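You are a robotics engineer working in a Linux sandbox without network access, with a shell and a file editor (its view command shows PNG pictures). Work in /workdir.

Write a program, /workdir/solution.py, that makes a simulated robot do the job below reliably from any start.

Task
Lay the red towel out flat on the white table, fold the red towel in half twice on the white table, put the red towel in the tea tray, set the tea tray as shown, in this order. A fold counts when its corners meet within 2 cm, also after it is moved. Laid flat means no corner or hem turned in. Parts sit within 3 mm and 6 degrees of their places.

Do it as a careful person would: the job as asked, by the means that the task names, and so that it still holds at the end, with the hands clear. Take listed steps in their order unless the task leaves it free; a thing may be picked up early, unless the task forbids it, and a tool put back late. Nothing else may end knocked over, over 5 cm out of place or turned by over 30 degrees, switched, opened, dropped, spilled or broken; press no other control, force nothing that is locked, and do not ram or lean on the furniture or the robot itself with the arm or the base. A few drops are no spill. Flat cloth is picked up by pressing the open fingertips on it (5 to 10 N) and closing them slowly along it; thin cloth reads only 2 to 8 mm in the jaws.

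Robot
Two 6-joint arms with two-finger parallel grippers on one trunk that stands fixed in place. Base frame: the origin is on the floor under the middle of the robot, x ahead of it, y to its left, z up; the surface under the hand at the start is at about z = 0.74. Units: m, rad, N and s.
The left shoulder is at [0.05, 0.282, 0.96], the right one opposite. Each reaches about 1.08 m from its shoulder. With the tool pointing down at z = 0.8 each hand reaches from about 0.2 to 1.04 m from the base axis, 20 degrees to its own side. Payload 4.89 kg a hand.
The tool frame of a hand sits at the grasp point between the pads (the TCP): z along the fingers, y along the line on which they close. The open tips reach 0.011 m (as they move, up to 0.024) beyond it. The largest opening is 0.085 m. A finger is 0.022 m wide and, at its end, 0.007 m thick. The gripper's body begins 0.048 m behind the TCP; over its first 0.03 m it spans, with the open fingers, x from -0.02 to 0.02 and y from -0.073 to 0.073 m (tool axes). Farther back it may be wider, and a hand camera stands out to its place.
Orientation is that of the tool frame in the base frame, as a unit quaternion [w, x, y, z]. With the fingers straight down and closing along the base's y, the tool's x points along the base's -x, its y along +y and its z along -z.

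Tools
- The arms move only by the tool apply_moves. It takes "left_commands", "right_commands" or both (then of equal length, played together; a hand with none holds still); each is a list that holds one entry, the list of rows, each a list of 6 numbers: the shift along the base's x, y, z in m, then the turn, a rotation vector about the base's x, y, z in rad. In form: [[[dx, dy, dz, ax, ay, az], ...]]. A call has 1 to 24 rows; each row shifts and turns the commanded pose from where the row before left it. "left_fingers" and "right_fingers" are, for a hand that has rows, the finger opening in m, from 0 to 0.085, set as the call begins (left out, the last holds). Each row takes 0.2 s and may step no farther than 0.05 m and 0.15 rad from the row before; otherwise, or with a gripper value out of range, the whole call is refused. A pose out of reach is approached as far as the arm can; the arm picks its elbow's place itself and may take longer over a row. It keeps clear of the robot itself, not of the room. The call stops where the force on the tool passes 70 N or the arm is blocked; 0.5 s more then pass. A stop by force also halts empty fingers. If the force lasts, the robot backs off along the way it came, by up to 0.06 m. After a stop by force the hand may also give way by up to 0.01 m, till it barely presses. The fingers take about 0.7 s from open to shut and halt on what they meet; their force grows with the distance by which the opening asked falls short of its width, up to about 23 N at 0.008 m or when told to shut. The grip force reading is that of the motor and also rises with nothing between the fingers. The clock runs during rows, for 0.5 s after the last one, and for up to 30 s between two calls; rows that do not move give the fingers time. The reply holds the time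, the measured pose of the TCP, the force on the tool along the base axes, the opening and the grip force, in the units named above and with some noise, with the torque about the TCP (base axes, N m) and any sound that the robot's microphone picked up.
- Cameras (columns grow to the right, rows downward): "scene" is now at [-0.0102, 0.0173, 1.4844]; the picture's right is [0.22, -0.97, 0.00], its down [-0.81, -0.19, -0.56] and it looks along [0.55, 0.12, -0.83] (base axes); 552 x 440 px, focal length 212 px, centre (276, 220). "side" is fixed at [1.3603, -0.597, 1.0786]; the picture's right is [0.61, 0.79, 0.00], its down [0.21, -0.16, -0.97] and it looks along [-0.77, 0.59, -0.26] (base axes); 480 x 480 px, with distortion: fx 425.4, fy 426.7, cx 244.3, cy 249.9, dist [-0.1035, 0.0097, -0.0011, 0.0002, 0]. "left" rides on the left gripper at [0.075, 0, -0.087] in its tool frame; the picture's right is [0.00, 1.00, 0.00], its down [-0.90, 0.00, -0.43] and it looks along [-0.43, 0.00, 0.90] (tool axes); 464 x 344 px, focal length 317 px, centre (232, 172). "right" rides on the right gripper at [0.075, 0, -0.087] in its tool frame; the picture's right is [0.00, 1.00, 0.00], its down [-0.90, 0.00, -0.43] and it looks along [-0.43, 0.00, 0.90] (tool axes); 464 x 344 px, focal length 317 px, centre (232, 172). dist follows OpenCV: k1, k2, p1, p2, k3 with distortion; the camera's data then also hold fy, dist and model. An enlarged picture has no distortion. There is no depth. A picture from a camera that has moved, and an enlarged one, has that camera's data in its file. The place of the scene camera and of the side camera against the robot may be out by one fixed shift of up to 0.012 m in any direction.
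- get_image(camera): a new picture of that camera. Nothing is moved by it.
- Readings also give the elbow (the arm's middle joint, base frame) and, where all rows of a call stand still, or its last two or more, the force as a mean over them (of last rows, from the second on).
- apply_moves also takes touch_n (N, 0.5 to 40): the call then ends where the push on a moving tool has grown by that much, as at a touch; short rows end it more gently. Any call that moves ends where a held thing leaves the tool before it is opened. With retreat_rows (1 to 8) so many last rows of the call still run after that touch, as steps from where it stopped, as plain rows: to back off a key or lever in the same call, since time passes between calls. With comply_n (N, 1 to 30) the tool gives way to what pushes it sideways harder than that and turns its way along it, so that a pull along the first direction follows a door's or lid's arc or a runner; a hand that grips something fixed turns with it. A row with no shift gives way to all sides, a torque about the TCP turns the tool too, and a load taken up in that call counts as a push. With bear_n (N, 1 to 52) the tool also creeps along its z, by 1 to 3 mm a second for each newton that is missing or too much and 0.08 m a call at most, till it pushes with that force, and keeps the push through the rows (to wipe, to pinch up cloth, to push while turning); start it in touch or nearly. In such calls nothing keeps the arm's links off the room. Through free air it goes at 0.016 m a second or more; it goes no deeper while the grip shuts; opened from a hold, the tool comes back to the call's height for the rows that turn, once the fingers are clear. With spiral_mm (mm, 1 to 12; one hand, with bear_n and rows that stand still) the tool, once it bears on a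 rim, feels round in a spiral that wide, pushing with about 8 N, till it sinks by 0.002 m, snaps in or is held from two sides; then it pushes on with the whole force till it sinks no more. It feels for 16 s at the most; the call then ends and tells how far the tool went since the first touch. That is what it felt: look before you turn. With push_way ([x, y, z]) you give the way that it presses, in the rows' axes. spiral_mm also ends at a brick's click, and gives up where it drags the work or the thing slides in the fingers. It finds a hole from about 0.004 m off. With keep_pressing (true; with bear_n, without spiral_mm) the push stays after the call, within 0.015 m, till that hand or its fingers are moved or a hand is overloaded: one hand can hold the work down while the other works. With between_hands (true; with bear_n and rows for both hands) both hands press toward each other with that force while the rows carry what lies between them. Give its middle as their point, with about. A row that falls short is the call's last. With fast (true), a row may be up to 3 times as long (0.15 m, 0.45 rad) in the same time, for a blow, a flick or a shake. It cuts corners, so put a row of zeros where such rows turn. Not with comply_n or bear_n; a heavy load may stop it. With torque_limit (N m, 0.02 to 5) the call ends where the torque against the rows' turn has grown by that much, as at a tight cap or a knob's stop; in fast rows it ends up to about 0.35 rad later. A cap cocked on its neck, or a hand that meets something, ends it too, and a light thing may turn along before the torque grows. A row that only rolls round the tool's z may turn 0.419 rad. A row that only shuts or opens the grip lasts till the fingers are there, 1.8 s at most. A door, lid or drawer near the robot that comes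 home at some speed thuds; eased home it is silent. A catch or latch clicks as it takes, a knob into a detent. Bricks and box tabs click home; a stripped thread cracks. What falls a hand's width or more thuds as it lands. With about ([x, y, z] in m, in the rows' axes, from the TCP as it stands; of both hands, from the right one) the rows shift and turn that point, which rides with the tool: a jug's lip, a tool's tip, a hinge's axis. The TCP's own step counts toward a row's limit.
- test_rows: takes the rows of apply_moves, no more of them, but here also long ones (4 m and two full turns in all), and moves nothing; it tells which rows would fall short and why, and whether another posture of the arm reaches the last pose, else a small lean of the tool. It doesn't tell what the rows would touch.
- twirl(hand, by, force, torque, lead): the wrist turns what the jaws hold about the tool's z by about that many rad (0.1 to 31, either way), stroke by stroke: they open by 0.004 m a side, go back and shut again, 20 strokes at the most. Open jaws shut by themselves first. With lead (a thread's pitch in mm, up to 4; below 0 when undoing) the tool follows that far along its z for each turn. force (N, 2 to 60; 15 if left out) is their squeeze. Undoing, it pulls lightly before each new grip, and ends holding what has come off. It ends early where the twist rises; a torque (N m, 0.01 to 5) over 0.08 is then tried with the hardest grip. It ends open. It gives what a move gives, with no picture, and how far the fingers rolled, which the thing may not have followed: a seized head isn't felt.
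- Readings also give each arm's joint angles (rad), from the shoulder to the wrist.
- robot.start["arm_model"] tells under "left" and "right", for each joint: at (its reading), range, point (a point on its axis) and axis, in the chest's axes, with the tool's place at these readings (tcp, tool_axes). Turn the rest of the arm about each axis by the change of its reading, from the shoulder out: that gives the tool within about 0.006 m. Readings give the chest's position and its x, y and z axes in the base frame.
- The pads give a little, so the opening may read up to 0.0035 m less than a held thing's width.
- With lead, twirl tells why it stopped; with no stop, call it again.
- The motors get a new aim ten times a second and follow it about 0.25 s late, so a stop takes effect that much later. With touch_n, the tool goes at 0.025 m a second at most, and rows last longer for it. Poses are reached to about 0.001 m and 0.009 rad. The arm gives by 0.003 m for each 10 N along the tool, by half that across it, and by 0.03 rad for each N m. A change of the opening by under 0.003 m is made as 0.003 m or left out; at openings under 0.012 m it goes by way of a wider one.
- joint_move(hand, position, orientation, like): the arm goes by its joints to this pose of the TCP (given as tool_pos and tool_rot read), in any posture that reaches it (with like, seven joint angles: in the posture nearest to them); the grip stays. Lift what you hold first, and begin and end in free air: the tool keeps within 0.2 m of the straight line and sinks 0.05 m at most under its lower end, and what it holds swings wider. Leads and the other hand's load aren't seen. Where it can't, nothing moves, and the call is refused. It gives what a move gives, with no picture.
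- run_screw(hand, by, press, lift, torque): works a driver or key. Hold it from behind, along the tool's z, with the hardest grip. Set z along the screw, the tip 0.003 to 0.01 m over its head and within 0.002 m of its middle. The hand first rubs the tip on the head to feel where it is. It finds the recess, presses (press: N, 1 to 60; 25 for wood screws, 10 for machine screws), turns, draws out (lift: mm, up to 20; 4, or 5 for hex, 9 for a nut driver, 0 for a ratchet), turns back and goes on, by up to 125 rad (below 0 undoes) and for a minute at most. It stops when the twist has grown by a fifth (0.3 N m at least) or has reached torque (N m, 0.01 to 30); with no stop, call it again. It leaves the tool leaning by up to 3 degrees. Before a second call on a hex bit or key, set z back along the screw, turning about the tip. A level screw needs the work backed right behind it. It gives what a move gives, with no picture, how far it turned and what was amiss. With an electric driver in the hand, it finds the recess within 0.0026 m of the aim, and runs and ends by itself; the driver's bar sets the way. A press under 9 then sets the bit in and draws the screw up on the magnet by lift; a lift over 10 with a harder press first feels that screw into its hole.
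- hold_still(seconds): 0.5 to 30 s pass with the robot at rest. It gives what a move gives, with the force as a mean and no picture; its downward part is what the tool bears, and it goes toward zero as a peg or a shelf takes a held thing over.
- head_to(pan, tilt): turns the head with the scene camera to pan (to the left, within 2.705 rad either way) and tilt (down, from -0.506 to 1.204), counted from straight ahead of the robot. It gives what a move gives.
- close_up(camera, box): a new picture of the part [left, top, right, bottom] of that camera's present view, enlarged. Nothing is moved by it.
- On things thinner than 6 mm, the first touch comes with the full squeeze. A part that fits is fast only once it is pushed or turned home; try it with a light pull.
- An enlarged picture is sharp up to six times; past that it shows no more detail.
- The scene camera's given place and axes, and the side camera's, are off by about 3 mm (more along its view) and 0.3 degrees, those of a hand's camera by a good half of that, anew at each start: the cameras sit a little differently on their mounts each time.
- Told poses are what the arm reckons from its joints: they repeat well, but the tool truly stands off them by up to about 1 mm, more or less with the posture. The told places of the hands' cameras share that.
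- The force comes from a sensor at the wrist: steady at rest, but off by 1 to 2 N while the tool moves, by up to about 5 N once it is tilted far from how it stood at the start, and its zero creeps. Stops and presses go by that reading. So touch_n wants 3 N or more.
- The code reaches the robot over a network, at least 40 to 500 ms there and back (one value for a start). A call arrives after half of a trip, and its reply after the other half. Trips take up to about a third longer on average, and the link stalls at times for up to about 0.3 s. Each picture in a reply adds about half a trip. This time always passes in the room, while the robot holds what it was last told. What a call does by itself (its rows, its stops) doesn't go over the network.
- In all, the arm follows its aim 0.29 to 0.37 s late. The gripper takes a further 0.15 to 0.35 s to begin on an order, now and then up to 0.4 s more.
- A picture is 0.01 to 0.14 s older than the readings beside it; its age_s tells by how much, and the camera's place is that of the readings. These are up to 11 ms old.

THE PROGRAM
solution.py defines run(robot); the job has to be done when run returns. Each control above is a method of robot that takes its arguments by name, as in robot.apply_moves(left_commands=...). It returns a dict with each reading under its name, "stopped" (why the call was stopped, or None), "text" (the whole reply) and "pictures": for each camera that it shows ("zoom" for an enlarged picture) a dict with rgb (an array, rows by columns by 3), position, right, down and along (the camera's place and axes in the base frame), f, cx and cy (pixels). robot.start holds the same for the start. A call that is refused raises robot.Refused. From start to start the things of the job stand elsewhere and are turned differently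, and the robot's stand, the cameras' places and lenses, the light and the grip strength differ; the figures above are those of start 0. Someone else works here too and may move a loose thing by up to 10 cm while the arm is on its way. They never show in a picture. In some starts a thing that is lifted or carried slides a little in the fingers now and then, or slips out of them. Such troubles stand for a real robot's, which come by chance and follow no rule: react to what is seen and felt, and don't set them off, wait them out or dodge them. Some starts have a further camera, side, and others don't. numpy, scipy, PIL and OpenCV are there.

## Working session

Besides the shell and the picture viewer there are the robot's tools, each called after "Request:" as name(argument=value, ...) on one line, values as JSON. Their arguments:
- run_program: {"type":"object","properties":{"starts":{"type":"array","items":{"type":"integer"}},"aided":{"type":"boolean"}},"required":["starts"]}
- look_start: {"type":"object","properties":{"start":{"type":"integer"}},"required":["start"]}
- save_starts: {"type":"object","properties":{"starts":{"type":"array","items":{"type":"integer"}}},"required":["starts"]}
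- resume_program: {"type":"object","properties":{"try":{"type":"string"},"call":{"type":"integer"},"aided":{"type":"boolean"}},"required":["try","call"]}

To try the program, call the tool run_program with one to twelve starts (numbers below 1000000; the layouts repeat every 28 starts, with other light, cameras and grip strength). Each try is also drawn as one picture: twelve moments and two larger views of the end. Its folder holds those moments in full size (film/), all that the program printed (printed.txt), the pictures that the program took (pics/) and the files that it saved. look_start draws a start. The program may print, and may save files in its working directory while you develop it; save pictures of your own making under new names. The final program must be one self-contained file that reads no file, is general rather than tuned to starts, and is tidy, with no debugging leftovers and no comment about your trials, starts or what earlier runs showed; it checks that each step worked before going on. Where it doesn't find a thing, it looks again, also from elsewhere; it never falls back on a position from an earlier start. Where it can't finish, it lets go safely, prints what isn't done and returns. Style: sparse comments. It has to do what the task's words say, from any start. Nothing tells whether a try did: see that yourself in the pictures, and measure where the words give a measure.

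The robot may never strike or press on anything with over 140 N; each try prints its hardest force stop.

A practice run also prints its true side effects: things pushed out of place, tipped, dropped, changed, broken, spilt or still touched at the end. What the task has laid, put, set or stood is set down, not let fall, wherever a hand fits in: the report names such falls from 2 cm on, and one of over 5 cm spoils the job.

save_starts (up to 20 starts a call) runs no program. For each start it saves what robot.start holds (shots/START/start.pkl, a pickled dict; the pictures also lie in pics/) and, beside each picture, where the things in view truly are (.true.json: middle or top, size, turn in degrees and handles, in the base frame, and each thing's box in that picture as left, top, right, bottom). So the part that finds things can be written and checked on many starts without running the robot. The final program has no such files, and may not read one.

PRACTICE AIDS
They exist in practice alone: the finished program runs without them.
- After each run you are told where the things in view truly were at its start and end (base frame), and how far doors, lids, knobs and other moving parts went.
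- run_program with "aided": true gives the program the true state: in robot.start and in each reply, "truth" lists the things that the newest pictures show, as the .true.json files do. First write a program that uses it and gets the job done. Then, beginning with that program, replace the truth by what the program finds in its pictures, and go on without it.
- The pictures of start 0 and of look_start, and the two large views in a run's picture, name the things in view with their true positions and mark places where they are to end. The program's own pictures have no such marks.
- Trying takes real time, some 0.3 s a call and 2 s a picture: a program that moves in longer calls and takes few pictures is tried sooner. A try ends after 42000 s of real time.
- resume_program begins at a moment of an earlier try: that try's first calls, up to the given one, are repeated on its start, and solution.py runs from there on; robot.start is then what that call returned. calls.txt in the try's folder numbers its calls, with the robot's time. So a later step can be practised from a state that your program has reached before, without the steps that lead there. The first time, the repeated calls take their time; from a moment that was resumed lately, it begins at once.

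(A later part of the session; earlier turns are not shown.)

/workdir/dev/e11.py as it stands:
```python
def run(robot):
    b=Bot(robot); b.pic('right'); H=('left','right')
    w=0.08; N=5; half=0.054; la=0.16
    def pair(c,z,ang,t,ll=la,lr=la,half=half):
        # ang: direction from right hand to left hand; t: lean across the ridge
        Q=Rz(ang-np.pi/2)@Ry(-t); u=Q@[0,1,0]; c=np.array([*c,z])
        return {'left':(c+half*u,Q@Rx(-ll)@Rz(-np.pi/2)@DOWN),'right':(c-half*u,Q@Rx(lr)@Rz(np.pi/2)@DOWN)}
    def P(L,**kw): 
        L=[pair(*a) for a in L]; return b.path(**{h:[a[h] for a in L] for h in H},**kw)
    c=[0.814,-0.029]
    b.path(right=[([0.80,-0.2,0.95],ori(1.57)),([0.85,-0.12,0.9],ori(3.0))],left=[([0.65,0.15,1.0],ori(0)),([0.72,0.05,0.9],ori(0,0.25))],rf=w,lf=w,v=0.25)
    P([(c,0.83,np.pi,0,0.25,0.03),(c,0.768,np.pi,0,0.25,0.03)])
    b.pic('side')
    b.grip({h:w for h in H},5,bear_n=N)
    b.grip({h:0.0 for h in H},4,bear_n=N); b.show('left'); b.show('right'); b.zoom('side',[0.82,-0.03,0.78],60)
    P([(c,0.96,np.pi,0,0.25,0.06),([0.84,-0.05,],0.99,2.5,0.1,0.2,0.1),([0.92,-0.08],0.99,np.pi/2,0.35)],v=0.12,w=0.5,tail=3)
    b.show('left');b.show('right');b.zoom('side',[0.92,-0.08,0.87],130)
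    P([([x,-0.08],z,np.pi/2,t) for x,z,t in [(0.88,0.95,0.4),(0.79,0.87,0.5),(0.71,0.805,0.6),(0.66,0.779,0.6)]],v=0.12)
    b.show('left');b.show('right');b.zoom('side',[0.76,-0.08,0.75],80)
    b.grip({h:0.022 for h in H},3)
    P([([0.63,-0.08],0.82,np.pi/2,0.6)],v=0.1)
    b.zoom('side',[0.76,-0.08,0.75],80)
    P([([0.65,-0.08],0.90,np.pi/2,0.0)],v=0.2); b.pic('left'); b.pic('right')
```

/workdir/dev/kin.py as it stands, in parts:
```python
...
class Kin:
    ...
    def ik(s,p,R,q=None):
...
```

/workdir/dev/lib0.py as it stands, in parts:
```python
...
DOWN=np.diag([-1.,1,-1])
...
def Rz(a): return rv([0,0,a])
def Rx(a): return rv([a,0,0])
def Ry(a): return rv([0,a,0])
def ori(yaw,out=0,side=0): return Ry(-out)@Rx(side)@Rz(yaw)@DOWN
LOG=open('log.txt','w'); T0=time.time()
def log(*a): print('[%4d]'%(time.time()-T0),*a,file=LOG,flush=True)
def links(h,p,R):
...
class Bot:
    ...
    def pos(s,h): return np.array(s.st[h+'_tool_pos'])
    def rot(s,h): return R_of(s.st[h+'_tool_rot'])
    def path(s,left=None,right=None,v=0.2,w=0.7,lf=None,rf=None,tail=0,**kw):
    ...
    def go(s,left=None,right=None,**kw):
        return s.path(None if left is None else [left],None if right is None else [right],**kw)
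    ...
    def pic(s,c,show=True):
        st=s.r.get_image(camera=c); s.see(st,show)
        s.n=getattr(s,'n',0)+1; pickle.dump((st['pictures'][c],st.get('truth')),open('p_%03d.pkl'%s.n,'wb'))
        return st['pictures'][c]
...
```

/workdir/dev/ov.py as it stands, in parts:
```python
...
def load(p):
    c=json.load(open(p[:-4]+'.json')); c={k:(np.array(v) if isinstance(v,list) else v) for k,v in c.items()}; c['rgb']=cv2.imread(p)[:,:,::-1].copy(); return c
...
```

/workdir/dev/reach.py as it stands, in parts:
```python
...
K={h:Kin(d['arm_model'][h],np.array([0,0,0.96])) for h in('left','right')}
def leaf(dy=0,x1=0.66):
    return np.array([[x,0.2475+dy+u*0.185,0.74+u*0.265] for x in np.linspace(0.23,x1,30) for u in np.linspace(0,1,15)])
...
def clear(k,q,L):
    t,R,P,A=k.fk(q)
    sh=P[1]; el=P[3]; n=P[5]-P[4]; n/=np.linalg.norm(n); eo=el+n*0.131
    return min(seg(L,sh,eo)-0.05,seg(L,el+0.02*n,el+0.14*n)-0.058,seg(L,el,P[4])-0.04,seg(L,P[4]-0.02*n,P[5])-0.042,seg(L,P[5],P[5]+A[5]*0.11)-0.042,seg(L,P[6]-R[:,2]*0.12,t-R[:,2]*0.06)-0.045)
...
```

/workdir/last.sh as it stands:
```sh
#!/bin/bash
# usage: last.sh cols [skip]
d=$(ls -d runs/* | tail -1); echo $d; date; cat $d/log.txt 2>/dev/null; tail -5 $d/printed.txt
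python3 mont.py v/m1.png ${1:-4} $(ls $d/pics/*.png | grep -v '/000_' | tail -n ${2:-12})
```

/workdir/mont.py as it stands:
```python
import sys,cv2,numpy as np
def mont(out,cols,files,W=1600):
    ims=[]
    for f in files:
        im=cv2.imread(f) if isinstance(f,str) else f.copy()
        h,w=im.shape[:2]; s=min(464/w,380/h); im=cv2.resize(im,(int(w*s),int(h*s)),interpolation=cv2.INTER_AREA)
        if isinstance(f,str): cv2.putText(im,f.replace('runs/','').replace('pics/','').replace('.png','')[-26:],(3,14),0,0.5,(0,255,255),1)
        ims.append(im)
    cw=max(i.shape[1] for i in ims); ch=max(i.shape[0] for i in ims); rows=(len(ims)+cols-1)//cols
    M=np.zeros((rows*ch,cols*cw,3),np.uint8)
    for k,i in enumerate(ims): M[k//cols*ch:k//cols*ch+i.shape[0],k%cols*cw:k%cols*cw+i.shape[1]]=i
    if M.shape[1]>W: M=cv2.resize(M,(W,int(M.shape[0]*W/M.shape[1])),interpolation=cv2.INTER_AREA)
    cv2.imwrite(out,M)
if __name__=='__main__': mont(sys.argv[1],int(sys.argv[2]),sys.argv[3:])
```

View /workdir/v/m1.png

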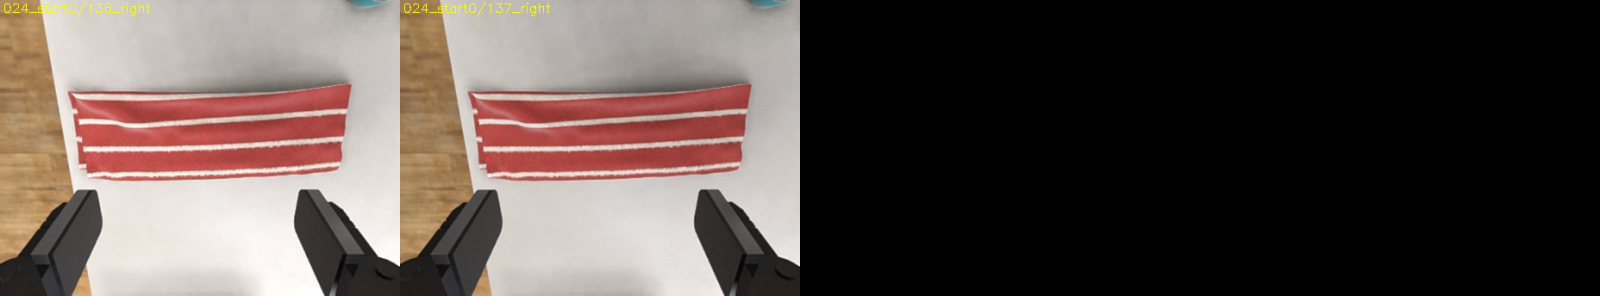

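```bash
cd /workdir && cat > dev/e12.py <<'E'
def run(robot):
    b=Bot(robot); H=('left','right')
    def pair(c,z,ang,t,ll,lr,half=0.054):
        Q=Rz(ang-np.pi/2)@Ry(-t); u=Q@[0,1,0]; c=np.array([*c,z])
        return {'left':(c+half*u,Q@Rx(-ll)@Rz(-np.pi/2)@DOWN),'right':(c-half*u,Q@Rx(lr)@Rz(np.pi/2)@DOWN)}
    def test(T):
        a={}
        for h in H:
            p,R=T[h]; a[h+'_commands']=[[[float(x) for x in np.r_[p-b.pos(h),Rot.from_matrix(R@b.rot(h).T).as_rotvec()]]]]
        return robot.test_rows(**a)
    c=[0.814,-0.029]
    b.path(right=[([0.80,-0.2,0.95],ori(1.57)),([0.87,-0.10,0.85],ori(3.0))],left=[([0.65,0.15,1.0],ori(0)),([0.70,0.03,0.85],ori(0,0.25))],rf=0.08,lf=0.08,v=0.25)
    for ll,lr,half in [(0.25,0.03,0.054),(0.35,0.05,0.054),(0.45,0.05,0.054),(0.25,0.03,0.06),(0.25,0.03,0.07),(0.6,0.05,0.054)]:
        r=test(pair(c,0.80,np.pi,0,ll,lr,half)); log(ll,lr,half,r['text'][:400])
    T=pair(c,0.83,np.pi,0,0.25,0.03)
    st=b.go(**T); log(st['text'][:900]); b.pic('side'); b.pic('scene')
    r=test(pair(c,0.768,np.pi,0,0.25,0.03)); log(r['text'][:400])
E
cat dev/lib0.py dev/e12.py > solution.py
```

```text
(no output)
```

Request:
resume_program(try="019_start0", call=101, aided=true)

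```text
start 0: the program ran to its end; ended at 174 s after 11 calls; force stops 0; side effects: none; picture: runs/025_start0/film.png
truly, at the start (base frame, m): red towel middle [0.93, -0.049, 0.768], its own corners [[0.955, -0.044, 0.741], [1.036, -0.049, 0.741], [0.87, -0.022, 0.755], [0.772, -0.105, 0.743]], 17% lying open; white table top [0.87, 0.085, 0.74], turned 0.0 degrees; tea tray top [0.395, -0.138, 0.744], turned 0.0 degrees; glass holder middle [0.287, 0.107, 0.755], turned 26.0 degrees; gold-rimmed tea glass middle [0.281, 0.184, 0.78], turned -85.0 degrees; glass holder middle [0.367, 0.111, 0.755], turned -7.0 degrees; gold-rimmed tea glass middle [0.378, 0.196, 0.78], turned -30.0 degrees; glass holder middle [0.515, 0.098, 0.755], turned 3.0 degrees; gold-rimmed tea glass middle [0.469, 0.184, 0.78], turned 67.0 degrees; sugar shaker middle [0.591, 0.19, 0.772], turned -4.0 degrees; tea tray leaflet middle [0.44, 0.344, 0.873], turned 0.0 degrees; tea tray middle [0.395, -0.095, 0.752], turned 0.0 degrees; upholstery button middle [0.52, 0.5, 0.806], turned 90.0 degrees; button press lever middle [0.375, 0.582, 1.125], turned to -0.0 degrees (shut 0.0, open 80.0); upholstery button middle [0.52, 0.545, 0.806], turned 90.0 degrees; button press ram middle [0.36, 0.55, 0.896], slid to 0.0 (shut 0.0, open 0.042)
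truly, at the end (base frame, m): red towel middle [0.817, -0.031, 0.743], its own corners [[0.881, 0.202, 0.741], [0.885, 0.193, 0.741], [0.879, -0.263, 0.747], [0.897, -0.251, 0.745]], 52% lying open; white table top [0.87, 0.085, 0.74], turned 0.0 degrees; tea tray top [0.395, -0.138, 0.744], turned 0.0 degrees; glass holder middle [0.287, 0.107, 0.755], turned 26.0 degrees; gold-rimmed tea glass middle [0.281, 0.184, 0.78], turned -85.0 degrees; glass holder middle [0.367, 0.111, 0.755], turned -7.0 degrees; gold-rimmed tea glass middle [0.378, 0.196, 0.78], turned -30.0 degrees; glass holder middle [0.515, 0.098, 0.755], turned 3.0 degrees; gold-rimmed tea glass middle [0.469, 0.184, 0.78], turned 67.0 degrees; sugar shaker middle [0.591, 0.19, 0.772], turned -4.0 degrees; tea tray middle [0.395, -0.095, 0.752], turned 0.0 degrees
truly, parts that move: button press lever turns from 0 (shut) to 80 (open) degrees: -0 at the start, -0 to -0 on the way, -0 at the end; button press ram slides from 0 (shut) to 42 (open) mm: 0 at the start, 0 to 0 on the way, 0 at the end
```

```bash
cd /workdir && ./last.sh 2 2 | cut -c1-430 | uniq -f2
```

```text
runs/025_start0
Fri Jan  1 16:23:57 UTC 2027
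[   4] 0.25 0.03 0.054 every row is in reach
[   4] 0.35 0.05 0.054 every row is in reach
[   4] 0.45 0.05 0.054 every row is in reach
[   5] 0.25 0.03 0.06 left hand would fall short: row 1 (row 1: the arm would meet the other arm; short by 0.006 m and 0.0 rad; another posture of the arm reaches the last pose)
[   5] 0.25 0.03 0.07 every row is in reach
[   5] 0.6 0.05 0.054 every row is in reach
[   6] stopped stopped in row 3 (left hand): the arm was blocked (arm near the other arm); the commanded pose is now the measured one
[   6]   OFF left [-0.03  0.03  0.01] 0.6779230540524206
[   6]   OFF right [ 0.002 -0.035  0.009] 0.8024725696807805
[   6] time: 173.6
left_tool_pos: [0.7301, 0.0007, 0.8397]
left_tool_rot: [0.124, -0.001, 0.992, 0.002]
left_contact_force: [0.0, 1.0, -1.0]
left_moment: [-0.11, -0.05, -0.03]
left_grip_width: 0.0804
left_joint angles: [0.421, 0.782, 0.0, 1.351, 2.358, 1.674, 0.41]
left_elbow: [0.331, 0.2911, 1.2608]
right_tool_pos: [0.8695, -0.0641, 0.8394]
right_tool_rot: [0.0, 0.999, -0.036, -0.008]
right_contact_force: [0.1, 0.2, -0.2]
right_moment: [-0.03, 0.03, 0.02]
right_grip_width: 0.0804
right_joint angles: [0.26, 1.15, 0.0, 0.552, 1.686, 1.566, -2.808]
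right_elbow: [0.4331, -0.3129, 1.134]
left joints allow a turn about the tool's z of: [3.316, -2.618]
right joints allow a turn about the tool's z of: [5.76, -0.175]
chest position: [0.0006, 0.0001, 0.9601]
chest axes: [[1.0, 0.0001, -0.0006], [-0.0001, 1.0, -0.0002], [0.0006, 0.0002, 1.0]]
head pan, tilt: [
[   7]    towel [[0.881, 0.202, 0.741], [0.885, 0.193, 0.741], [0.879, -0.263, 0.747], [0.897, -0.251, 0.745]] 0.757 0.52 {}
[   8] left hand would fall short: row 1 (row 1: the arm would meet the other arm; short by 0.012 m and 0.0 rad; another posture of the arm reaches the last pose)
right hand would fall short: row 1 (row 1: the arm would meet the other arm; short by 0.011 m and 0.017 rad; another posture of the arm reaches the last pose)
```

View /workdir/v/m1.png

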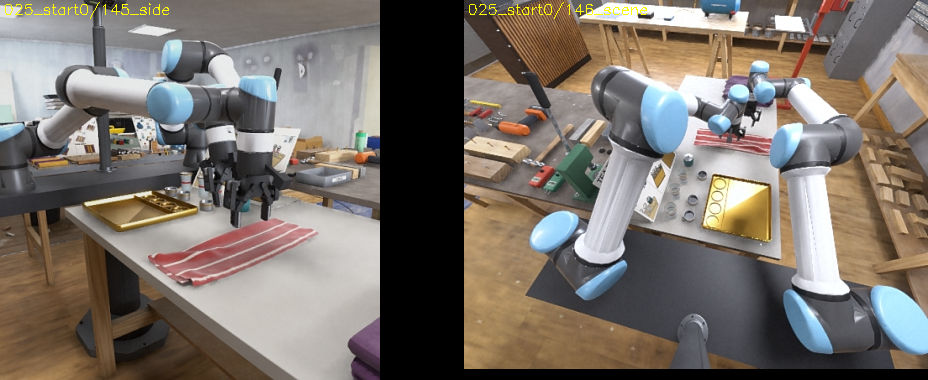

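```bash
cd /workdir && cat > dev/e12.py <<'E'
def run(robot):
    b=Bot(robot); H=('left','right')
    def pair(c,z,ang,t,ll,lr,half=0.054):
        Q=Rz(ang-np.pi/2)@Ry(-t); u=Q@[0,1,0]; c=np.array([*c,z])
        return {'left':(c+half*u,Q@Rx(-ll)@Rz(-np.pi/2)@DOWN),'right':(c-half*u,Q@Rx(lr)@Rz(np.pi/2)@DOWN)}
    c=[0.78,-0.08]
    log(json.dumps(robot.start['arm_model']['right'])[:1500])
    b.go(right=([0.75,-0.25,0.95],ori(1.57)),left=([0.75,0.1,0.95],ori(-1.57)),rf=0.08,lf=0.08,v=0.25)
    for ang,ll,lr,w in [(1.57,0,0,0.08),(1.57,0.12,0.12,0.08),(1.57,0.25,0.25,0.08),(1.57,0.25,0.25,0.0),(2.2,0.25,0.15,0.08),(2.7,0.3,0.1,0.08),(3.05,0.45,0.05,0.08),(3.05,0.25,0.05,0.08)]:
        b.go(**pair(c,0.9,ang,0,ll,lr,0.12),v=0.25,lf=w,rf=w)
        try: b.go(**pair(c,0.9,ang,0,ll,lr,0.04),v=0.04)
        except RuntimeError: pass
        log('RES',ang,ll,lr,w,round(np.linalg.norm(b.pos('left')-b.pos('right')),3))
E
cat dev/lib0.py dev/e12.py > solution.py
```

```text
(no output)
```

Request:
run_program(starts=[0], aided=true)

```text
start 0: the program ran to its end; ended at 38 s after 17 calls; force stops 0; side effects: none; picture: runs/026_start0/film.png
truly, at the start (base frame, m): red towel middle [0.93, -0.049, 0.768], its own corners [[0.955, -0.044, 0.741], [1.036, -0.049, 0.741], [0.87, -0.022, 0.755], [0.772, -0.105, 0.743]], 17% lying open; white table top [0.87, 0.085, 0.74], turned 0.0 degrees; tea tray top [0.395, -0.138, 0.744], turned 0.0 degrees; glass holder middle [0.287, 0.107, 0.755], turned 26.0 degrees; gold-rimmed tea glass middle [0.281, 0.184, 0.78], turned -85.0 degrees; glass holder middle [0.367, 0.111, 0.755], turned -7.0 degrees; gold-rimmed tea glass middle [0.378, 0.196, 0.78], turned -30.0 degrees; glass holder middle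 [0.515, 0.098, 0.755], turned 3.0 degrees; gold-rimmed tea glass middle [0.469, 0.184, 0.78], turned 67.0 degrees; sugar shaker middle [0.591, 0.19, 0.772], turned -4.0 degrees; tea tray leaflet middle [0.44, 0.344, 0.873], turned 0.0 degrees; tea tray middle [0.395, -0.095, 0.752], turned 0.0 degrees; upholstery button middle [0.52, 0.5, 0.806], turned 90.0 degrees; button press lever middle [0.375, 0.582, 1.125], turned to -0.0 degrees (shut 0.0, open 80.0); upholstery button middle [0.52, 0.545, 0.806], turned 90.0 degrees; button press ram middle [0.36, 0.55, 0.896], slid to 0.0 (shut 0.0, open 0.042)
truly, at the end (base frame, m): red towel middle [0.93, -0.049, 0.768], its own corners [[0.955, -0.044, 0.741], [1.036, -0.049, 0.741], [0.87, -0.022, 0.755], [0.772, -0.105, 0.743]], 17% lying open; white table top [0.87, 0.085, 0.74], turned 0.0 degrees; tea tray top [0.395, -0.138, 0.744], turned 0.0 degrees; glass holder middle [0.287, 0.107, 0.755], turned 26.0 degrees; gold-rimmed tea glass middle [0.281, 0.184, 0.78], turned -85.0 degrees; glass holder middle [0.367, 0.111, 0.755], turned -7.0 degrees; gold-rimmed tea glass middle [0.378, 0.196, 0.78], turned -30.0 degrees; glass holder middle [0.515, 0.098, 0.755], turned 3.0 degrees; gold-rimmed tea glass middle [0.469, 0.184, 0.78], turned 67.0 degrees; sugar shaker middle [0.591, 0.19, 0.772], turned -4.0 degrees; tea tray middle [0.395, -0.095, 0.752], turned 0.0 degrees
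truly, parts that move: button press lever turns from 0 (shut) to 80 (open) degrees: -0 at the start, -0 to -0 on the way, -0 at the end; button press ram slides from 0 (shut) to 42 (open) mm: 0 at the start, 0 to 0 on the way, 0 at the end
```

```bash
cd /workdir && ./last.sh 2 2 2>/dev/null | cut -c1-1530 | uniq -f2; cat dev/kin.py dev/reach.py
```

```text
runs/026_start0
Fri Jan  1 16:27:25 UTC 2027
[   0] {"at": [0.2597, 0.12409, 0.0, 1.71723, 1.84237, 1.57149, 0.25813], "range": [[-2.96706, 2.96706], [-1.65806, 1.95477], [0.0, 0.0], [0.03491, 2.86234], [-1.15192, 4.76475], [-2.96706, 2.96706], [-3.05433, 3.05433]], "point": [[0.06, -0.42, 0.0], [0.0246, -0.2866, 0.0], [0.0246, -0.2866, 0.0], [0.1091, -0.3997, 0.4217], [0.4742, -0.3028, 0.3169], [0.4416, -0.18, 0.3169], [0.5383, -0.1544, 0.217]], "axis": [[0.0, 0.0, 1.0], [-0.2567, 0.9665, 0.0], [0.0, 0.0, 0.0], [-0.2567, 0.9665, 0.0], [0.2567, -0.9665, 0.0], [-0.9665, -0.2567, -0.0009], [0.0011, -0.0004, -1.0]], "slides": [false, false, false, false, false, false, false], "tcp": [0.5385, -0.1544, 0.075], "tool_axes": [[-1.0, -0.0015, -0.0011], [-0.0015, 1.0, -0.0004], [0.0011, -0.0004, -1.0]]}
[   6]   OFF left [ 0.002  0.008 -0.001] 0.765779013605564
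[   6]   OFF right [ 0.002 -0.007 -0.   ] 0.6926912949803884
[   6] RES 1.57 0 0 0.08 0.095
[   7]   OFF left [-0.002 -0.007 -0.   ] 0.7121966068315932
[   7]   OFF right [-0.002  0.009  0.   ] 0.6575520274867319
[   9] RES 1.57 0.12 0.12 0.08 0.082
[  13] RES 1.57 0.25 0.25 0.08 0.08
[  17] RES 1.57 0.25 0.25 0.0 0.08
[  21] RES 2.2 0.25 0.15 0.08 0.081
[  25] RES 2.7 0.3 0.1 0.08 0.081
[  25] FAR right [ 0.899497   -0.09097576  0.9       ] 0.8240639347506247
[  26]   OFF right [-0.008 -0.    -0.001] 0.8240639347506247
[  28] RES 3.05 0.45 0.05 0.08 0.078
[  28] FAR right [ 0.899497   -0.09097576  0.9       ] 0.8240639347506247
[  30]   OFF right [-0.009  0.001 -0.001] 0.8240639347506247
[  32]   OFF left [-0.02   0.001 -0.001] 0.6991087032223117
[  32]   OFF right [ 0.015 -0.001  0.   ] 0.7542749478659503
[  32] RES 3.05 0.25 0.05 0.08 0.115
import numpy as np
from scipy.spatial.transform import Rotation as Rot
DOWN=np.diag([-1.,1,-1])
def rv(v):
    v=np.asarray(v,float); a=np.linalg.norm(v)
    if a<1e-12: return np.eye(3)
    x,y,z=v/a; K=np.array([[0,-z,y],[z,0,-x],[-y,x,0]])
    return np.eye(3)+np.sin(a)*K+(1-np.cos(a))*K@K
def Rz(a): return rv([0,0,a])
def Rx(a): return rv([a,0,0])
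def Ry(a): return rv([0,a,0])
class Kin:
    def __init__(s,m,chest):
        s.at=np.array(m['at']); s.pt=np.array(m['point'])+chest; s.ax=np.array(m['axis']); s.tcp=np.array(m['tcp'])+chest
        s.R0=np.array(m['tool_axes']).T; s.rng=np.array(m['range'])
    def fk(s,q):
        R=np.eye(3); t=np.zeros(3); P=[];A=[]
        for i in range(7):
            p=R@s.pt[i]+t; a=R@s.ax[i]; P.append(p);A.append(a)
            Ri=rv(a*(q[i]-s.at[i])); R=Ri@R; t=Ri@(t-p)+p
        return R@s.tcp+t,R@s.R0,np.array(P),np.array(A)
    def ik(s,p,R,q=None):
        q=(s.at if q is None else q).copy()
        for it in range(80):
            t,Rt,P,A=s.fk(q)
            e=np.r_[p-t,0.3*Rot.from_matrix(R@Rt.T).as_rotvec()]
            if np.linalg.norm(e)<2e-4: return q,True
            J=np.vstack([np.cross(A,t-P).T,0.3*A.T])
            dq=J.T@np.linalg.solve(J@J.T+1e-4*np.eye(6),e)
            q=np.clip(q+dq*min(1,0.4/np.abs(dq).max()),s.rng[:,0]+[0,0,0,0.15,0,0,0],s.rng[:,1])
        return q,False
import sys,pickle; sys.path.insert(0,'dev')
from kin import *
d=pickle.load(open('shots/0/start.pkl','rb'))
K={h:Kin(d['arm_model'][h],np.array([0,0,0.96])) for h in('left','right')}
def leaf(dy=0,x1=0.66):
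    return np.array([[x,0.2475+dy+u*0.185,0.74+u*0.265] for x in np.linspace(0.23,x1,30) for u in np.linspace(0,1,15)])
def seg(P,a,b):
    d=b-a; t=np.clip((P-a)@d/(d@d),0,1); return np.linalg.norm(P-a-t[:,None]*d,axis=1).min()
def clear(k,q,L):
    t,R,P,A=k.fk(q)
    sh=P[1]; el=P[3]; n=P[5]-P[4]; n/=np.linalg.norm(n); eo=el+n*0.131
    return min(seg(L,sh,eo)-0.05,seg(L,el+0.02*n,el+0.14*n)-0.058,seg(L,el,P[4])-0.04,seg(L,P[4]-0.02*n,P[5])-0.042,seg(L,P[5],P[5]+A[5]*0.11)-0.042,seg(L,P[6]-R[:,2]*0.12,t-R[:,2]*0.06)-0.045)
if __name__=='__main__':
    h='left'
    for tilt,side in ((0,0),(0,0.3),(0.35,0),(0.35,0.3),(0.6,0),(-0.3,0),(-0.3,-0.2)):
        print(h,'out',tilt,'side',side)
        for x in np.arange(1.02,0.65,-0.06):
            row='%.2f '%x
            for y in np.arange(0.24,0.0,-0.04):
                R=Ry(-tilt)@Rx(side)@DOWN
                q,ok=K[h].ik(np.array([x,y,0.765]),R)
                row+=('%5d'%(1000*min(clear(K[h],q,leaf()),0.3)) if ok else '    .')
            print(row)
    print('     '+''.join('%5d'%round(100*y) for y in np.arange(0.24,0.0,-0.04)))
```

```bash
cd /workdir && python3 - <<'E'
import sys,json,glob; sys.path.insert(0,'dev')
from reach import *
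for n in range(28):
    T={}
    for f in glob.glob('shots/%d/pics/*.true.json'%n):
        j=json.load(open(f)); j=j['things'] if isinstance(j,dict) else j
        for t in j: T[t['name']+str(t.get('middle',t.get('centre')))]=t
    L=[t for t in T.values() if 'leaflet' in t['name']]
    if n==0: print(L[0])
    S=[t for t in T.values() if 'shaker' in t['name']]
    G=[t for t in T.values() if 'tea glass' in t['name']]
    g=lambda t:t.get('middle',t.get('centre'))
    print(n,g(L[0]),L[0].get('size'),'shaker',g(S[0])[:2],'glass maxx',max(g(t)[0] for t in G),'maxy',max(g(t)[1] for t in G))
k=K['left']
def c(x,y,z,out,side):
    q,ok=k.ik(np.array([x,y,z]),Ry(-out)@Rx(side)@DOWN); return int(1000*clear(k,q,leaf())) if ok else None
print('hit',c(0.73,0.1745,0.775,0.6,0.1),c(0.70,0.1745,0.815,0.6,0.1))
for out,side in((0,0),(0,0.15),(0,0.3),(0.3,0.15),(0.3,0.3),(0.5,0.15),(0.5,0.3)):
    print('out',out,'side',side)
    for x in (0.98,0.92,0.86,0.80,0.74,0.70): print(x,[c(x,y,0.768,out,side) for y in (0.22,0.2,0.18,0.16,0.14,0.1)])
E
```

```text
{'name': 'tea tray leaflet', 'centre': [0.44, 0.344, 0.873], 'size': [0.42, 0.193, 0.265], 'yaw': 0.0, 'tilt': 0, 'foot_top_z': [0.74, 1.005], 'box': [230, 0, 464, 255]}
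0 [0.44, 0.344, 0.873] [0.42, 0.193, 0.265] shaker [0.591, 0.19] glass maxx 0.469 maxy 0.196
1 [0.44, 0.344, 0.873] [0.42, 0.193, 0.265] shaker [0.519, 0.099] glass maxx 0.447 maxy 0.189Traceback (most recent call last):
  File "<stdin>", line 13, in <module>
IndexError: list index out of range
```

```bash
cd /workdir && python3 - <<'E'
import sys,json,glob; sys.path.insert(0,'dev')
from reach import *
for n in range(28):
    T={}
    for f in glob.glob('shots/%d/pics/*.true.json'%n):
        j=json.load(open(f)); j=j['things'] if isinstance(j,dict) else j
        for t in j: T[t['name']+str(t.get('centre'))]=t
    f=lambda s:[t['centre'][:2] for t in T.values() if s in t['name']]
    print(n,'leaf',f('leaflet'),'S',f('shaker'),'G',f('tea glass'),'H',f('holder'))
k=K['left']
def c(x,y,z,out,side):
    q,ok=k.ik(np.array([x,y,z]),Ry(-out)@Rx(side)@DOWN); return int(1000*clear(k,q,leaf())) if ok else None
print('hit',c(0.73,0.1745,0.775,0.6,0.1),c(0.70,0.1745,0.815,0.6,0.1))
for out,side in((0,0),(0,0.15),(0,0.3),(0.3,0.15),(0.3,0.3),(0.5,0.3)):
    print('out',out,'side',side)
    for x in (0.98,0.92,0.86,0.80,0.74,0.70): print(x,[c(x,y,0.768,out,side) for y in (0.22,0.2,0.18,0.16,0.14,0.1)])
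E
```

```text
0 leaf [[0.44, 0.344]] S [[0.591, 0.19]] G [[0.281, 0.184], [0.378, 0.196], [0.469, 0.184]] H [[0.287, 0.107], [0.367, 0.111], [0.515, 0.098]]
1 leaf [[0.44, 0.344]] S [[0.519, 0.099]] G [[0.239, 0.189], [0.326, 0.189], [0.447, 0.189]] H [[0.262, 0.101], [0.365, 0.111], [0.444, 0.099]]
2 leaf [] S [[0.516, 0.071]] G [[0.256, 0.137], [0.34, 0.137], [0.523, 0.148]] H [[0.251, 0.057], [0.344, 0.059], [0.415, 0.14]]
3 leaf [[0.435, 0.338]] S [[0.633, 0.188]] G [[0.267, 0.186], [0.366, 0.192], [0.496, 0.181]] H [[0.258, 0.108], [0.345, 0.126], [0.462, 0.113]]
4 leaf [] S [[0.518, 0.16]] G [[0.287, 0.202], [0.358, 0.189], [0.435, 0.177]] H [[0.259, 0.127], [0.34, 0.102], [0.424, 0.106]]
5 leaf [[0.432, 0.341]] S [[0.519, 0.156]] G [[0.27, 0.175], [0.337, 0.177], [0.432, 0.18]] H [[0.27, 0.093], [0.34, 0.094], [0.439, 0.102]]
6 leaf [[0.44, 0.298]] S [[0.542, 0.131]] G [[0.253, 0.128], [0.345, 0.126], [0.43, 0.078]] H [[0.245, 0.059], [0.334, 0.047], [0.539, 0.046]]
7 leaf [[0.44, 0.344]] S [[0.541, 0.106]] G [[0.291, 0.201], [0.365, 0.189], [0.446, 0.154]] H [[0.27, 0.108], [0.357, 0.097], [0.575, 0.187]]
8 leaf [[0.44, 0.344]] S [[0.605, 0.191]] G [[0.291, 0.177], [0.367, 0.192], [0.507, 0.193]] H [[0.256, 0.097], [0.357, 0.107], [0.442, 0.113]]
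9 leaf [[0.502, 0.335]] S [[0.547, 0.061]] G [[0.544, 0.14], [0.391, 0.078], [0.448, 0.141]] H [[0.273, 0.043], [0.271, 0.129], [0.449, 0.065]]
10 leaf [[0.44, 0.344]] S [[0.511, 0.105]] G [[0.286, 0.192], [0.368, 0.174], [0.449, 0.189]] H [[0.25, 0.093], [0.572, 0.199], [0.414, 0.103]]
11 leaf [[0.44, 0.344]] S [[0.461, 0.191]] G [[0.27, 0.189], [0.353, 0.197], [0.553, 0.189]] H [[0.287, 0.117], [0.364, 0.109], [0.5, 0.114]]
12 leaf [[0.439, 0.298]] S [[0.544, 0.121]] G [[0.261, 0.148], [0.367, 0.158], [0.454, 0.14]] H [[0.242, 0.051], [0.343, 0.086], [0.442, 0.068]]
13 leaf [[0.44, 0.344]] S [[0.534, 0.112]] G [[0.283, 0.194], [0.401, 0.202], [0.5, 0.198]] H [[0.251, 0.107], [0.359, 0.112], [0.448, 0.113]]
14 leaf [[0.44, 0.344]] S [[0.272, 0.189]] G [[0.468, 0.099], [0.351, 0.189], [0.44, 0.192]] H [[0.264, 0.096], [0.34, 0.101], [0.538, 0.182]]
15 leaf [[0.44, 0.344]] S [[0.514, 0.102]] G [[0.28, 0.195], [0.37, 0.183], [0.492, 0.19]] H [[0.244, 0.095], [0.362, 0.095], [0.439, 0.097]]
16 leaf [[0.44, 0.344]] S [[0.528, 0.112]] G [[0.256, 0.119], [0.365, 0.206], [0.446, 0.199]] H [[0.347, 0.111], [0.444, 0.107], [0.552, 0.2]]
17 leaf [[0.436, 0.303]] S [[0.468, 0.046]] G [[0.28, 0.132], [0.395, 0.134], [0.591, 0.137]] H [[0.256, 0.053], [0.343, 0.052], [0.503, 0.129]]
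18 leaf [[0.44, 0.344]] S [[0.518, 0.107]] G [[0.269, 0.2], [0.444, 0.203], [0.518, 0.192]] H [[0.252, 0.124], [0.35, 0.123], [0.429, 0.112]]
19 leaf [[0.445, 0.334]] S [[0.55, 0.112]] G [[0.284, 0.184], [0.433, 0.187], [0.53, 0.188]] H [[0.247, 0.101], [0.314, 0.096], [0.462, 0.102]]
20 leaf [[0.44, 0.344]] S [[0.534, 0.133]] G [[0.259, 0.198], [0.344, 0.179], [0.479, 0.203]] H [[0.277, 0.106], [0.37, 0.105], [0.437, 0.116]]
21 leaf [[0.45, 0.332]] S [[0.54, 0.175]] G [[0.294, 0.191], [0.366, 0.175], [0.451, 0.185]] H [[0.256, 0.102], [0.354, 0.097], [0.433, 0.098]]
22 leaf [[0.44, 0.344]] S [[0.537, 0.097]] G [[0.271, 0.193], [0.366, 0.184], [0.51, 0.191]] H [[0.264, 0.103], [0.343, 0.104], [0.437, 0.134]]
23 leaf [[0.448, 0.332]] S [[0.533, 0.149]] G [[0.28, 0.192], [0.354, 0.182], [0.452, 0.189]] H [[0.268, 0.097], [0.353, 0.094], [0.448, 0.11]]
24 leaf [[0.44, 0.298]] S [[0.528, 0.13]] G [[0.258, 0.149], [0.361, 0.149], [0.445, 0.144]] H [[0.246, 0.048], [0.326, 0.051], [0.435, 0.058]]
25 leaf [[0.468, 0.341]] S [[0.539, 0.18]] G [[0.275, 0.182], [0.369, 0.188], [0.456, 0.189]] H [[0.276, 0.1], [0.375, 0.094], [0.492, 0.096]]
26 leaf [[0.44, 0.344]] S [[0.526, 0.164]] G [[0.283, 0.198], [0.368, 0.187], [0.441, 0.179]] H [[0.288, 0.114], [0.366, 0.104], [0.435, 0.098]]
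27 leaf [[0.438, 0.336]] S [[0.529, 0.169]] G [[0.28, 0.192], [0.36, 0.192], [0.44, 0.192]] H [[0.252, 0.1], [0.356, 0.117], [0.443, 0.101]]
hit 7 30
out 0 side 0
0.98 [None, None, None, None, None, None]
0.92 [43, 53, 63, 71, 71, 66]
0.86 [48, 60, 73, 84, 96, 119]
0.8 [31, 44, 58, 73, 87, 117]
0.74 [7, 22, 36, 52, 66, 97]
0.7 [7, 21, 36, 51, 65, 95]
out 0 side 0.15
0.98 [None, None, None, None, None, None]
0.92 [61, 69, 71, 70, 67, None]
0.86 [70, 82, 94, 106, 117, 123]
0.8 [55, 70, 84, 99, 114, 138]
0.74 [33, 49, 63, 79, 95, 127]
0.7 [33, 48, 62, 78, 93, 124]
out 0 side 0.3
0.98 [None, None, None, None, None, None]
0.92 [69, 70, 67, 59, None, None]
0.86 [89, 101, 112, 121, 122, 123]
0.8 [78, 94, 109, 124, 138, 141]
0.74 [57, 73, 89, 105, 121, 153]
0.7 [49, 65, 80, 96, 111, 145]
out 0.3 side 0.15
0.98 [46, 56, 66, 70, 70, None]
0.92 [51, 64, 77, 89, 101, 121]
0.86 [34, 47, 62, 76, 92, 123]
0.8 [11, 25, 41, 56, 72, 104]
0.74 [10, 25, 40, 55, 70, 102]
0.7 [10, 24, 39, 55, 70, 101]
out 0.3 side 0.3
0.98 [60, 66, 66, 64, None, None]
0.92 [71, 83, 96, 107, 118, 122]
0.86 [57, 72, 87, 102, 118, 138]
0.8 [35, 50, 66, 82, 98, 131]
0.74 [34, 49, 65, 81, 96, 128]
0.7 [33, 49, 64, 80, 96, 128]
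out 0.5 side 0.3
0.98 [54, 64, 75, 86, 94, 92]
0.92 [52, 66, 79, 93, 106, 129]
0.86 [21, 37, 53, 69, 85, 118]
0.8 [14, 29, 46, 61, 77, 109]
0.74 [14, 29, 45, 60, 77, 109]
0.7 [13, 28, 45, 60, 76, 109]
```

```bash
cd /workdir && python3 - <<'E'
s=open('dev/e11.py').read()
s=s.replace("([0.85,-0.12,0.9],ori(3.0))],left=[([0.65,0.15,1.0],ori(0)),([0.72,0.05,0.9],ori(0,0.25))]","([0.87,-0.03,0.85],ori(3.1))],left=[([0.62,0.15,1.0],ori(0,0.2)),([0.68,0.0,0.85],ori(0,0.38))]")
s=s.replace("np.pi,0,0.25,0.03","np.pi,0,0.38,0.05").replace("np.pi,0,0.25,0.06","np.pi,0,0.38,0.05").replace("2.5,0.1,0.2,0.1","2.5,0.1,0.3,0.12")
open('dev/e11.py','w').write(s)
E
cat dev/lib0.py dev/e11.py > solution.py
```

```text
(no output)
```

Request:
resume_program(try="019_start0", call=101, aided=true)

```text
start 0: the program crashed; ended at 186 s after 9 calls; force stops 0; side effects: tt towel is still touched; picture: runs/027_start0/film.png
truly, at the start (base frame, m): red towel middle [0.93, -0.049, 0.768], its own corners [[0.955, -0.044, 0.741], [1.036, -0.049, 0.741], [0.87, -0.022, 0.755], [0.772, -0.105, 0.743]], 17% lying open; white table top [0.87, 0.085, 0.74], turned 0.0 degrees; tea tray top [0.395, -0.138, 0.744], turned 0.0 degrees; glass holder middle [0.287, 0.107, 0.755], turned 26.0 degrees; gold-rimmed tea glass middle [0.281, 0.184, 0.78], turned -85.0 degrees; glass holder middle [0.367, 0.111, 0.755], turned -7.0 degrees; gold-rimmed tea glass middle [0.378, 0.196, 0.78], turned -30.0 degrees; glass holder middle [0.515, 0.098, 0.755], turned 3.0 degrees; gold-rimmed tea glass middle [0.469, 0.184, 0.78], turned 67.0 degrees; sugar shaker middle [0.591, 0.19, 0.772], turned -4.0 degrees; tea tray leaflet middle [0.44, 0.344, 0.873], turned 0.0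 degrees; tea tray middle [0.395, -0.095, 0.752], turned 0.0 degrees; upholstery button middle [0.52, 0.5, 0.806], turned 90.0 degrees; button press lever middle [0.375, 0.582, 1.125], turned to -0.0 degrees (shut 0.0, open 80.0); upholstery button middle [0.52, 0.545, 0.806], turned 90.0 degrees; button press ram middle [0.36, 0.55, 0.896], slid to 0.0 (shut 0.0, open 0.042)
truly, at the end (base frame, m): red towel middle [0.82, -0.029, 0.807], its own corners [[0.884, 0.062, 0.742], [0.882, 0.059, 0.741], [0.871, -0.113, 0.746], [0.89, -0.091, 0.747]], 19% lying open; white table top [0.87, 0.085, 0.74], turned 0.0 degrees; tea tray top [0.395, -0.138, 0.744], turned 0.0 degrees; glass holder middle [0.287, 0.107, 0.755], turned 26.0 degrees; gold-rimmed tea glass middle [0.281, 0.184, 0.78], turned -85.0 degrees; glass holder middle [0.367, 0.111, 0.755], turned -7.0 degrees; gold-rimmed tea glass middle [0.378, 0.196, 0.78], turned -30.0 degrees; glass holder middle [0.515, 0.098, 0.755], turned 3.0 degrees; gold-rimmed tea glass middle [0.469, 0.184, 0.78], turned 67.0 degrees; sugar shaker middle [0.591, 0.19, 0.772], turned -4.0 degrees; tea tray middle [0.395, -0.095, 0.752], turned 0.0 degrees
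truly, parts that move: button press lever turns from 0 (shut) to 80 (open) degrees: -0 at the start, -0 to -0 on the way, -0 at the end; button press ram slides from 0 (shut) to 42 (open) mm: 0 at the start, 0 to 0 on the way, 0 at the end
Traceback (most recent call last):
  File "solution.py", line 114, in run
    P([(c,0.96,np.pi,0,0.38,0.05),([0.84,-0.05,],0.99,2.5,0.1,0.3,0.12),([0.92,-0.08],0.99,np.pi/2,0.35)],v=0.12,w=0.5,tail=3)
    ~^^^^^^^^^^^^^^^^^^^^^^^^^^^^^^^^^^^^^^^^^^^^^^^^^^^^^^^^^^^^^^^^^^^^^^^^^^^^^^^^^^^^^^^^^^^^^^^^^^^^^^^^^^^^^^^^^^^^^^^^^
  File "solution.py", line 107, in P
    L=[pair(*a) for a in L]; return b.path(**{h:[a[h] for a in L] for h in H},**kw)
                                    ~~~~~~^^^^^^^^^^^^^^^^^^^^^^^^^^^^^^^^^^^^^^^^^
  File "solution.py", line 65, in path
    if np.linalg.norm(e)>0.04 and not kw and not st["stopped"]: raise RuntimeError('off')
                                                                ^^^^^^^^^^^^^^^^^^^^^^^^^
RuntimeError: off
```

```bash
cd /workdir && ./last.sh 4 7 | cut -c1-130 | uniq -f2
```

```text
runs/027_start0
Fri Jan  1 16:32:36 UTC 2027
[   0]    towel [[0.881, 0.202, 0.741], [0.885, 0.193, 0.741], [0.879, -0.263, 0.747], [0.897, -0.251, 0.745]] 0.757 0.52 {}
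[  62]  t 181.9 left [0.762, -0.0294, 0.7681] F [1.1, -0.4, 5.8] w 0.0036 g 22.8
[  62]  t 181.9 right [0.8688, -0.0291, 0.767] F [0.4, 0.0, 5.1] w 0.0044 g 7.9
[  64]    towel [[0.886, 0.165, 0.743], [0.885, 0.16, 0.741], [0.881, -0.226, 0.747], [0.904, -0.205, 0.745]] 0.776 0.43 {}
[  64] FAR right [ 0.868 -0.029  0.96 ] 0.835840272836051
[  64] FAR right [ 0.88326176 -0.0823175   0.99      ] 0.8203018995602014
[ 100]   OFF left [-0.136 -0.004 -0.077] 0.8051130557887364
                                    ~~~~~~^^^^^^^^^^^^^^^^^^^^^^^^^^^^^^^^^^^^^^^^^
  File "solution.py", line 65, in path
    if np.linalg.norm(e)>0.04 and not kw and not st["stopped"]: raise RuntimeError('off')
                                                                ^^^^^^^^^^^^^^^^^^^^^^^^^
```

View /workdir/v/m1.png

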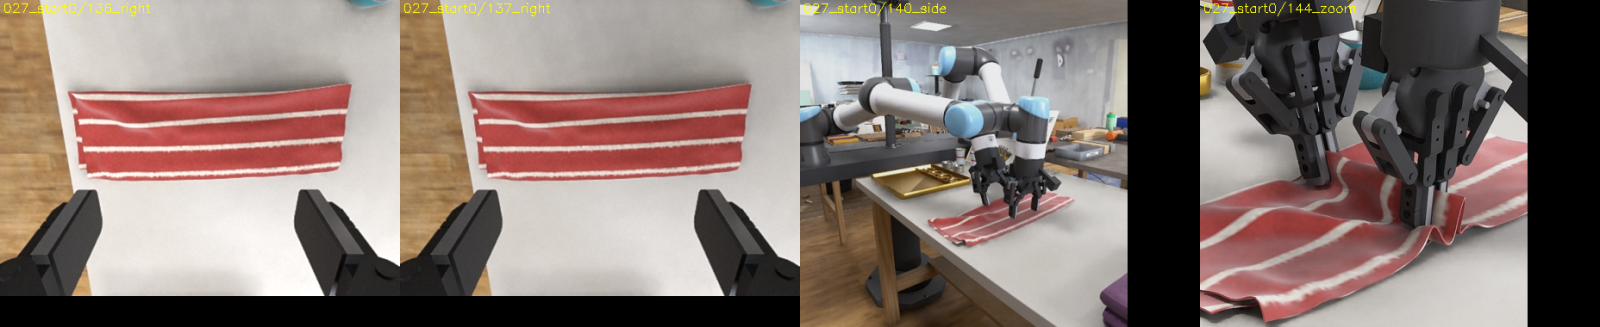

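```bash
cd /workdir && python3 - <<'E'
s=open('dev/e11.py').read()
s=s.replace("P([(c,0.96,np.pi,0,0.38,0.05),([0.84,-0.05,],0.99,2.5,0.1,0.3,0.12),([0.92,-0.08],0.99,np.pi/2,0.35)]","P([([0.80,-0.03],0.95,np.pi,0,0.5,-0.1),([0.80,-0.05,],0.99,2.5,0.2,0.35,0.05),([0.90,-0.08],0.99,np.pi/2,0.4)]")
s=s.replace("[(0.88,0.95,0.4),(0.79,0.87,0.5),(0.71,0.805,0.6),(0.66,0.779,0.6)]","[(0.86,0.95,0.4),(0.77,0.87,0.5),(0.69,0.805,0.6),(0.64,0.779,0.6)]").replace("0.63,-0.08","0.61,-0.08").replace("0.65,-0.08","0.63,-0.08")
open('dev/e11.py','w').write(s)
exec(open('dev/lib0.py').read().replace("open('log.txt','w')","None"))
def pair(c,z,ang,t,ll=.16,lr=.16,half=.054):
    Q=Rz(ang-np.pi/2)@Ry(-t); u=Q@[0,1,0]; c=np.array([*c,z])
    return {'left':(c+half*u,Q@Rx(-ll)@Rz(-np.pi/2)@DOWN),'right':(c-half*u,Q@Rx(lr)@Rz(np.pi/2)@DOWN)}
for a in [([0.80,-0.03],0.95,np.pi,0,0.5,-0.1),([0.80,-0.05,],0.99,2.5,0.2,0.35,0.05),([0.90,-0.08],0.99,np.pi/2,0.4)]:
    print([round(links(h,*v),3) for h,v in pair(*a).items()])
E
cat dev/lib0.py dev/e11.py > solution.py
```

```text
[np.float64(0.644), np.float64(0.785)]
[np.float64(0.668), np.float64(0.752)]
[np.float64(0.778), np.float64(0.715)]
```

Request:
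resume_program(try="019_start0", call=101, aided=true)

```text
start 0: the program ran to its end; ended at 201 s after 18 calls; force stops 0; side effects: none; picture: runs/028_start0/film.png
truly, at the start (base frame, m): red towel middle [0.93, -0.049, 0.768], its own corners [[0.955, -0.044, 0.741], [1.036, -0.049, 0.741], [0.87, -0.022, 0.755], [0.772, -0.105, 0.743]], 17% lying open; white table top [0.87, 0.085, 0.74], turned 0.0 degrees; tea tray top [0.395, -0.138, 0.744], turned 0.0 degrees; glass holder middle [0.287, 0.107, 0.755], turned 26.0 degrees; gold-rimmed tea glass middle [0.281, 0.184, 0.78], turned -85.0 degrees; glass holder middle [0.367, 0.111, 0.755], turned -7.0 degrees; gold-rimmed tea glass middle [0.378, 0.196, 0.78], turned -30.0 degrees; glass holder middle [0.515, 0.098, 0.755], turned 3.0 degrees; gold-rimmed tea glass middle [0.469, 0.184, 0.78], turned 67.0 degrees; sugar shaker middle [0.591, 0.19, 0.772], turned -4.0 degrees; tea tray leaflet middle [0.44, 0.344, 0.873], turned 0.0 degrees; tea tray middle [0.395, -0.095, 0.752], turned 0.0 degrees; upholstery button middle [0.52, 0.5, 0.806], turned 90.0 degrees; button press lever middle [0.375, 0.582, 1.125], turned to -0.0 degrees (shut 0.0, open 80.0); upholstery button middle [0.52, 0.545, 0.806], turned 90.0 degrees; button press ram middle [0.36, 0.55, 0.896], slid to 0.0 (shut 0.0, open 0.042)
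truly, at the end (base frame, m): red towel middle [0.731, -0.081, 0.745], its own corners [[0.846, -0.149, 0.741], [0.85, -0.133, 0.744], [0.836, -0.153, 0.741], [0.759, -0.131, 0.741]], 27% lying open; white table top [0.87, 0.085, 0.74], turned 0.0 degrees; tea tray top [0.395, -0.138, 0.744], turned 0.0 degrees; glass holder middle [0.287, 0.107, 0.755], turned 26.0 degrees; gold-rimmed tea glass middle [0.281, 0.184, 0.78], turned -85.0 degrees; glass holder middle [0.367, 0.111, 0.755], turned -7.0 degrees; gold-rimmed tea glass middle [0.378, 0.196, 0.78], turned -30.0 degrees; glass holder middle [0.515, 0.098, 0.755], turned 3.0 degrees; gold-rimmed tea glass middle [0.469, 0.184, 0.78], turned 67.0 degrees; sugar shaker middle [0.591, 0.19, 0.772], turned -4.0 degrees; tea tray middle [0.395, -0.095, 0.752], turned 0.0 degrees; tea tray leaflet middle [0.435, 0.357, 0.873], turned 2.0 degrees
truly, parts that move: button press lever turns from 0 (shut) to 80 (open) degrees: -0 at the start, -0 to -0 on the way, -0 at the end; button press ram slides from 0 (shut) to 42 (open) mm: 0 at the start, 0 to 0 on the way, 0 at the end
```

```bash
cd /workdir && ./last.sh 3 6 | cut -c1-130 | uniq -f2; tail -1 $(ls -d runs/* | tail -1)/calls.txt
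```

```text
runs/028_start0
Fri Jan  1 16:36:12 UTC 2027
[   0]    towel [[0.881, 0.202, 0.741], [0.885, 0.193, 0.741], [0.879, -0.263, 0.747], [0.897, -0.251, 0.745]] 0.757 0.52 {}
[  55]  t 181.8 left [0.7622, -0.0295, 0.7684] F [1.7, -0.4, 5.8] w 0.0036 g 22.8
[  55]  t 181.8 right [0.8683, -0.0293, 0.7669] F [-1.8, -0.4, 5.4] w 0.0064 g 10.6
[  56]    towel [[0.886, 0.166, 0.742], [0.883, 0.164, 0.741], [0.884, -0.224, 0.746], [0.903, -0.208, 0.745]] 0.775 0.44 {}
[ 106]  t 189.3 left [0.8986, -0.0271, 0.9855] F [-0.8, -6.7, 1.2] w 0.0036 g 22.9
[ 106]  t 189.3 right [0.9002, -0.1332, 0.987] F [-0.8, 5.0, -0.5] w 0.0048 g 23.4
[ 107]    towel [[0.927, -0.136, 0.775], [0.938, -0.127, 0.77], [0.917, -0.148, 0.768], [0.871, -0.15, 0.789]] 0.997 0.08 {}
[ 139]  t 193.8 left [0.6406, -0.0265, 0.7799] F [-1.2, -6.9, 1.4] w 0.0036 g 22.6
[ 139]  t 193.8 right [0.6401, -0.1338, 0.7797] F [0.5, 6.3, 0.1] w 0.0048 g 22.4
[ 141]    towel [[0.845, -0.149, 0.741], [0.85, -0.133, 0.745], [0.835, -0.153, 0.741], [0.759, -0.131, 0.741]] 0.791 0.25 {}
[ 166]    towel [[0.846, -0.149, 0.741], [0.85, -0.133, 0.744], [0.836, -0.153, 0.741], [0.759, -0.131, 0.741]] 0.766 0.27 {}
119 200.7 s get_image
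```

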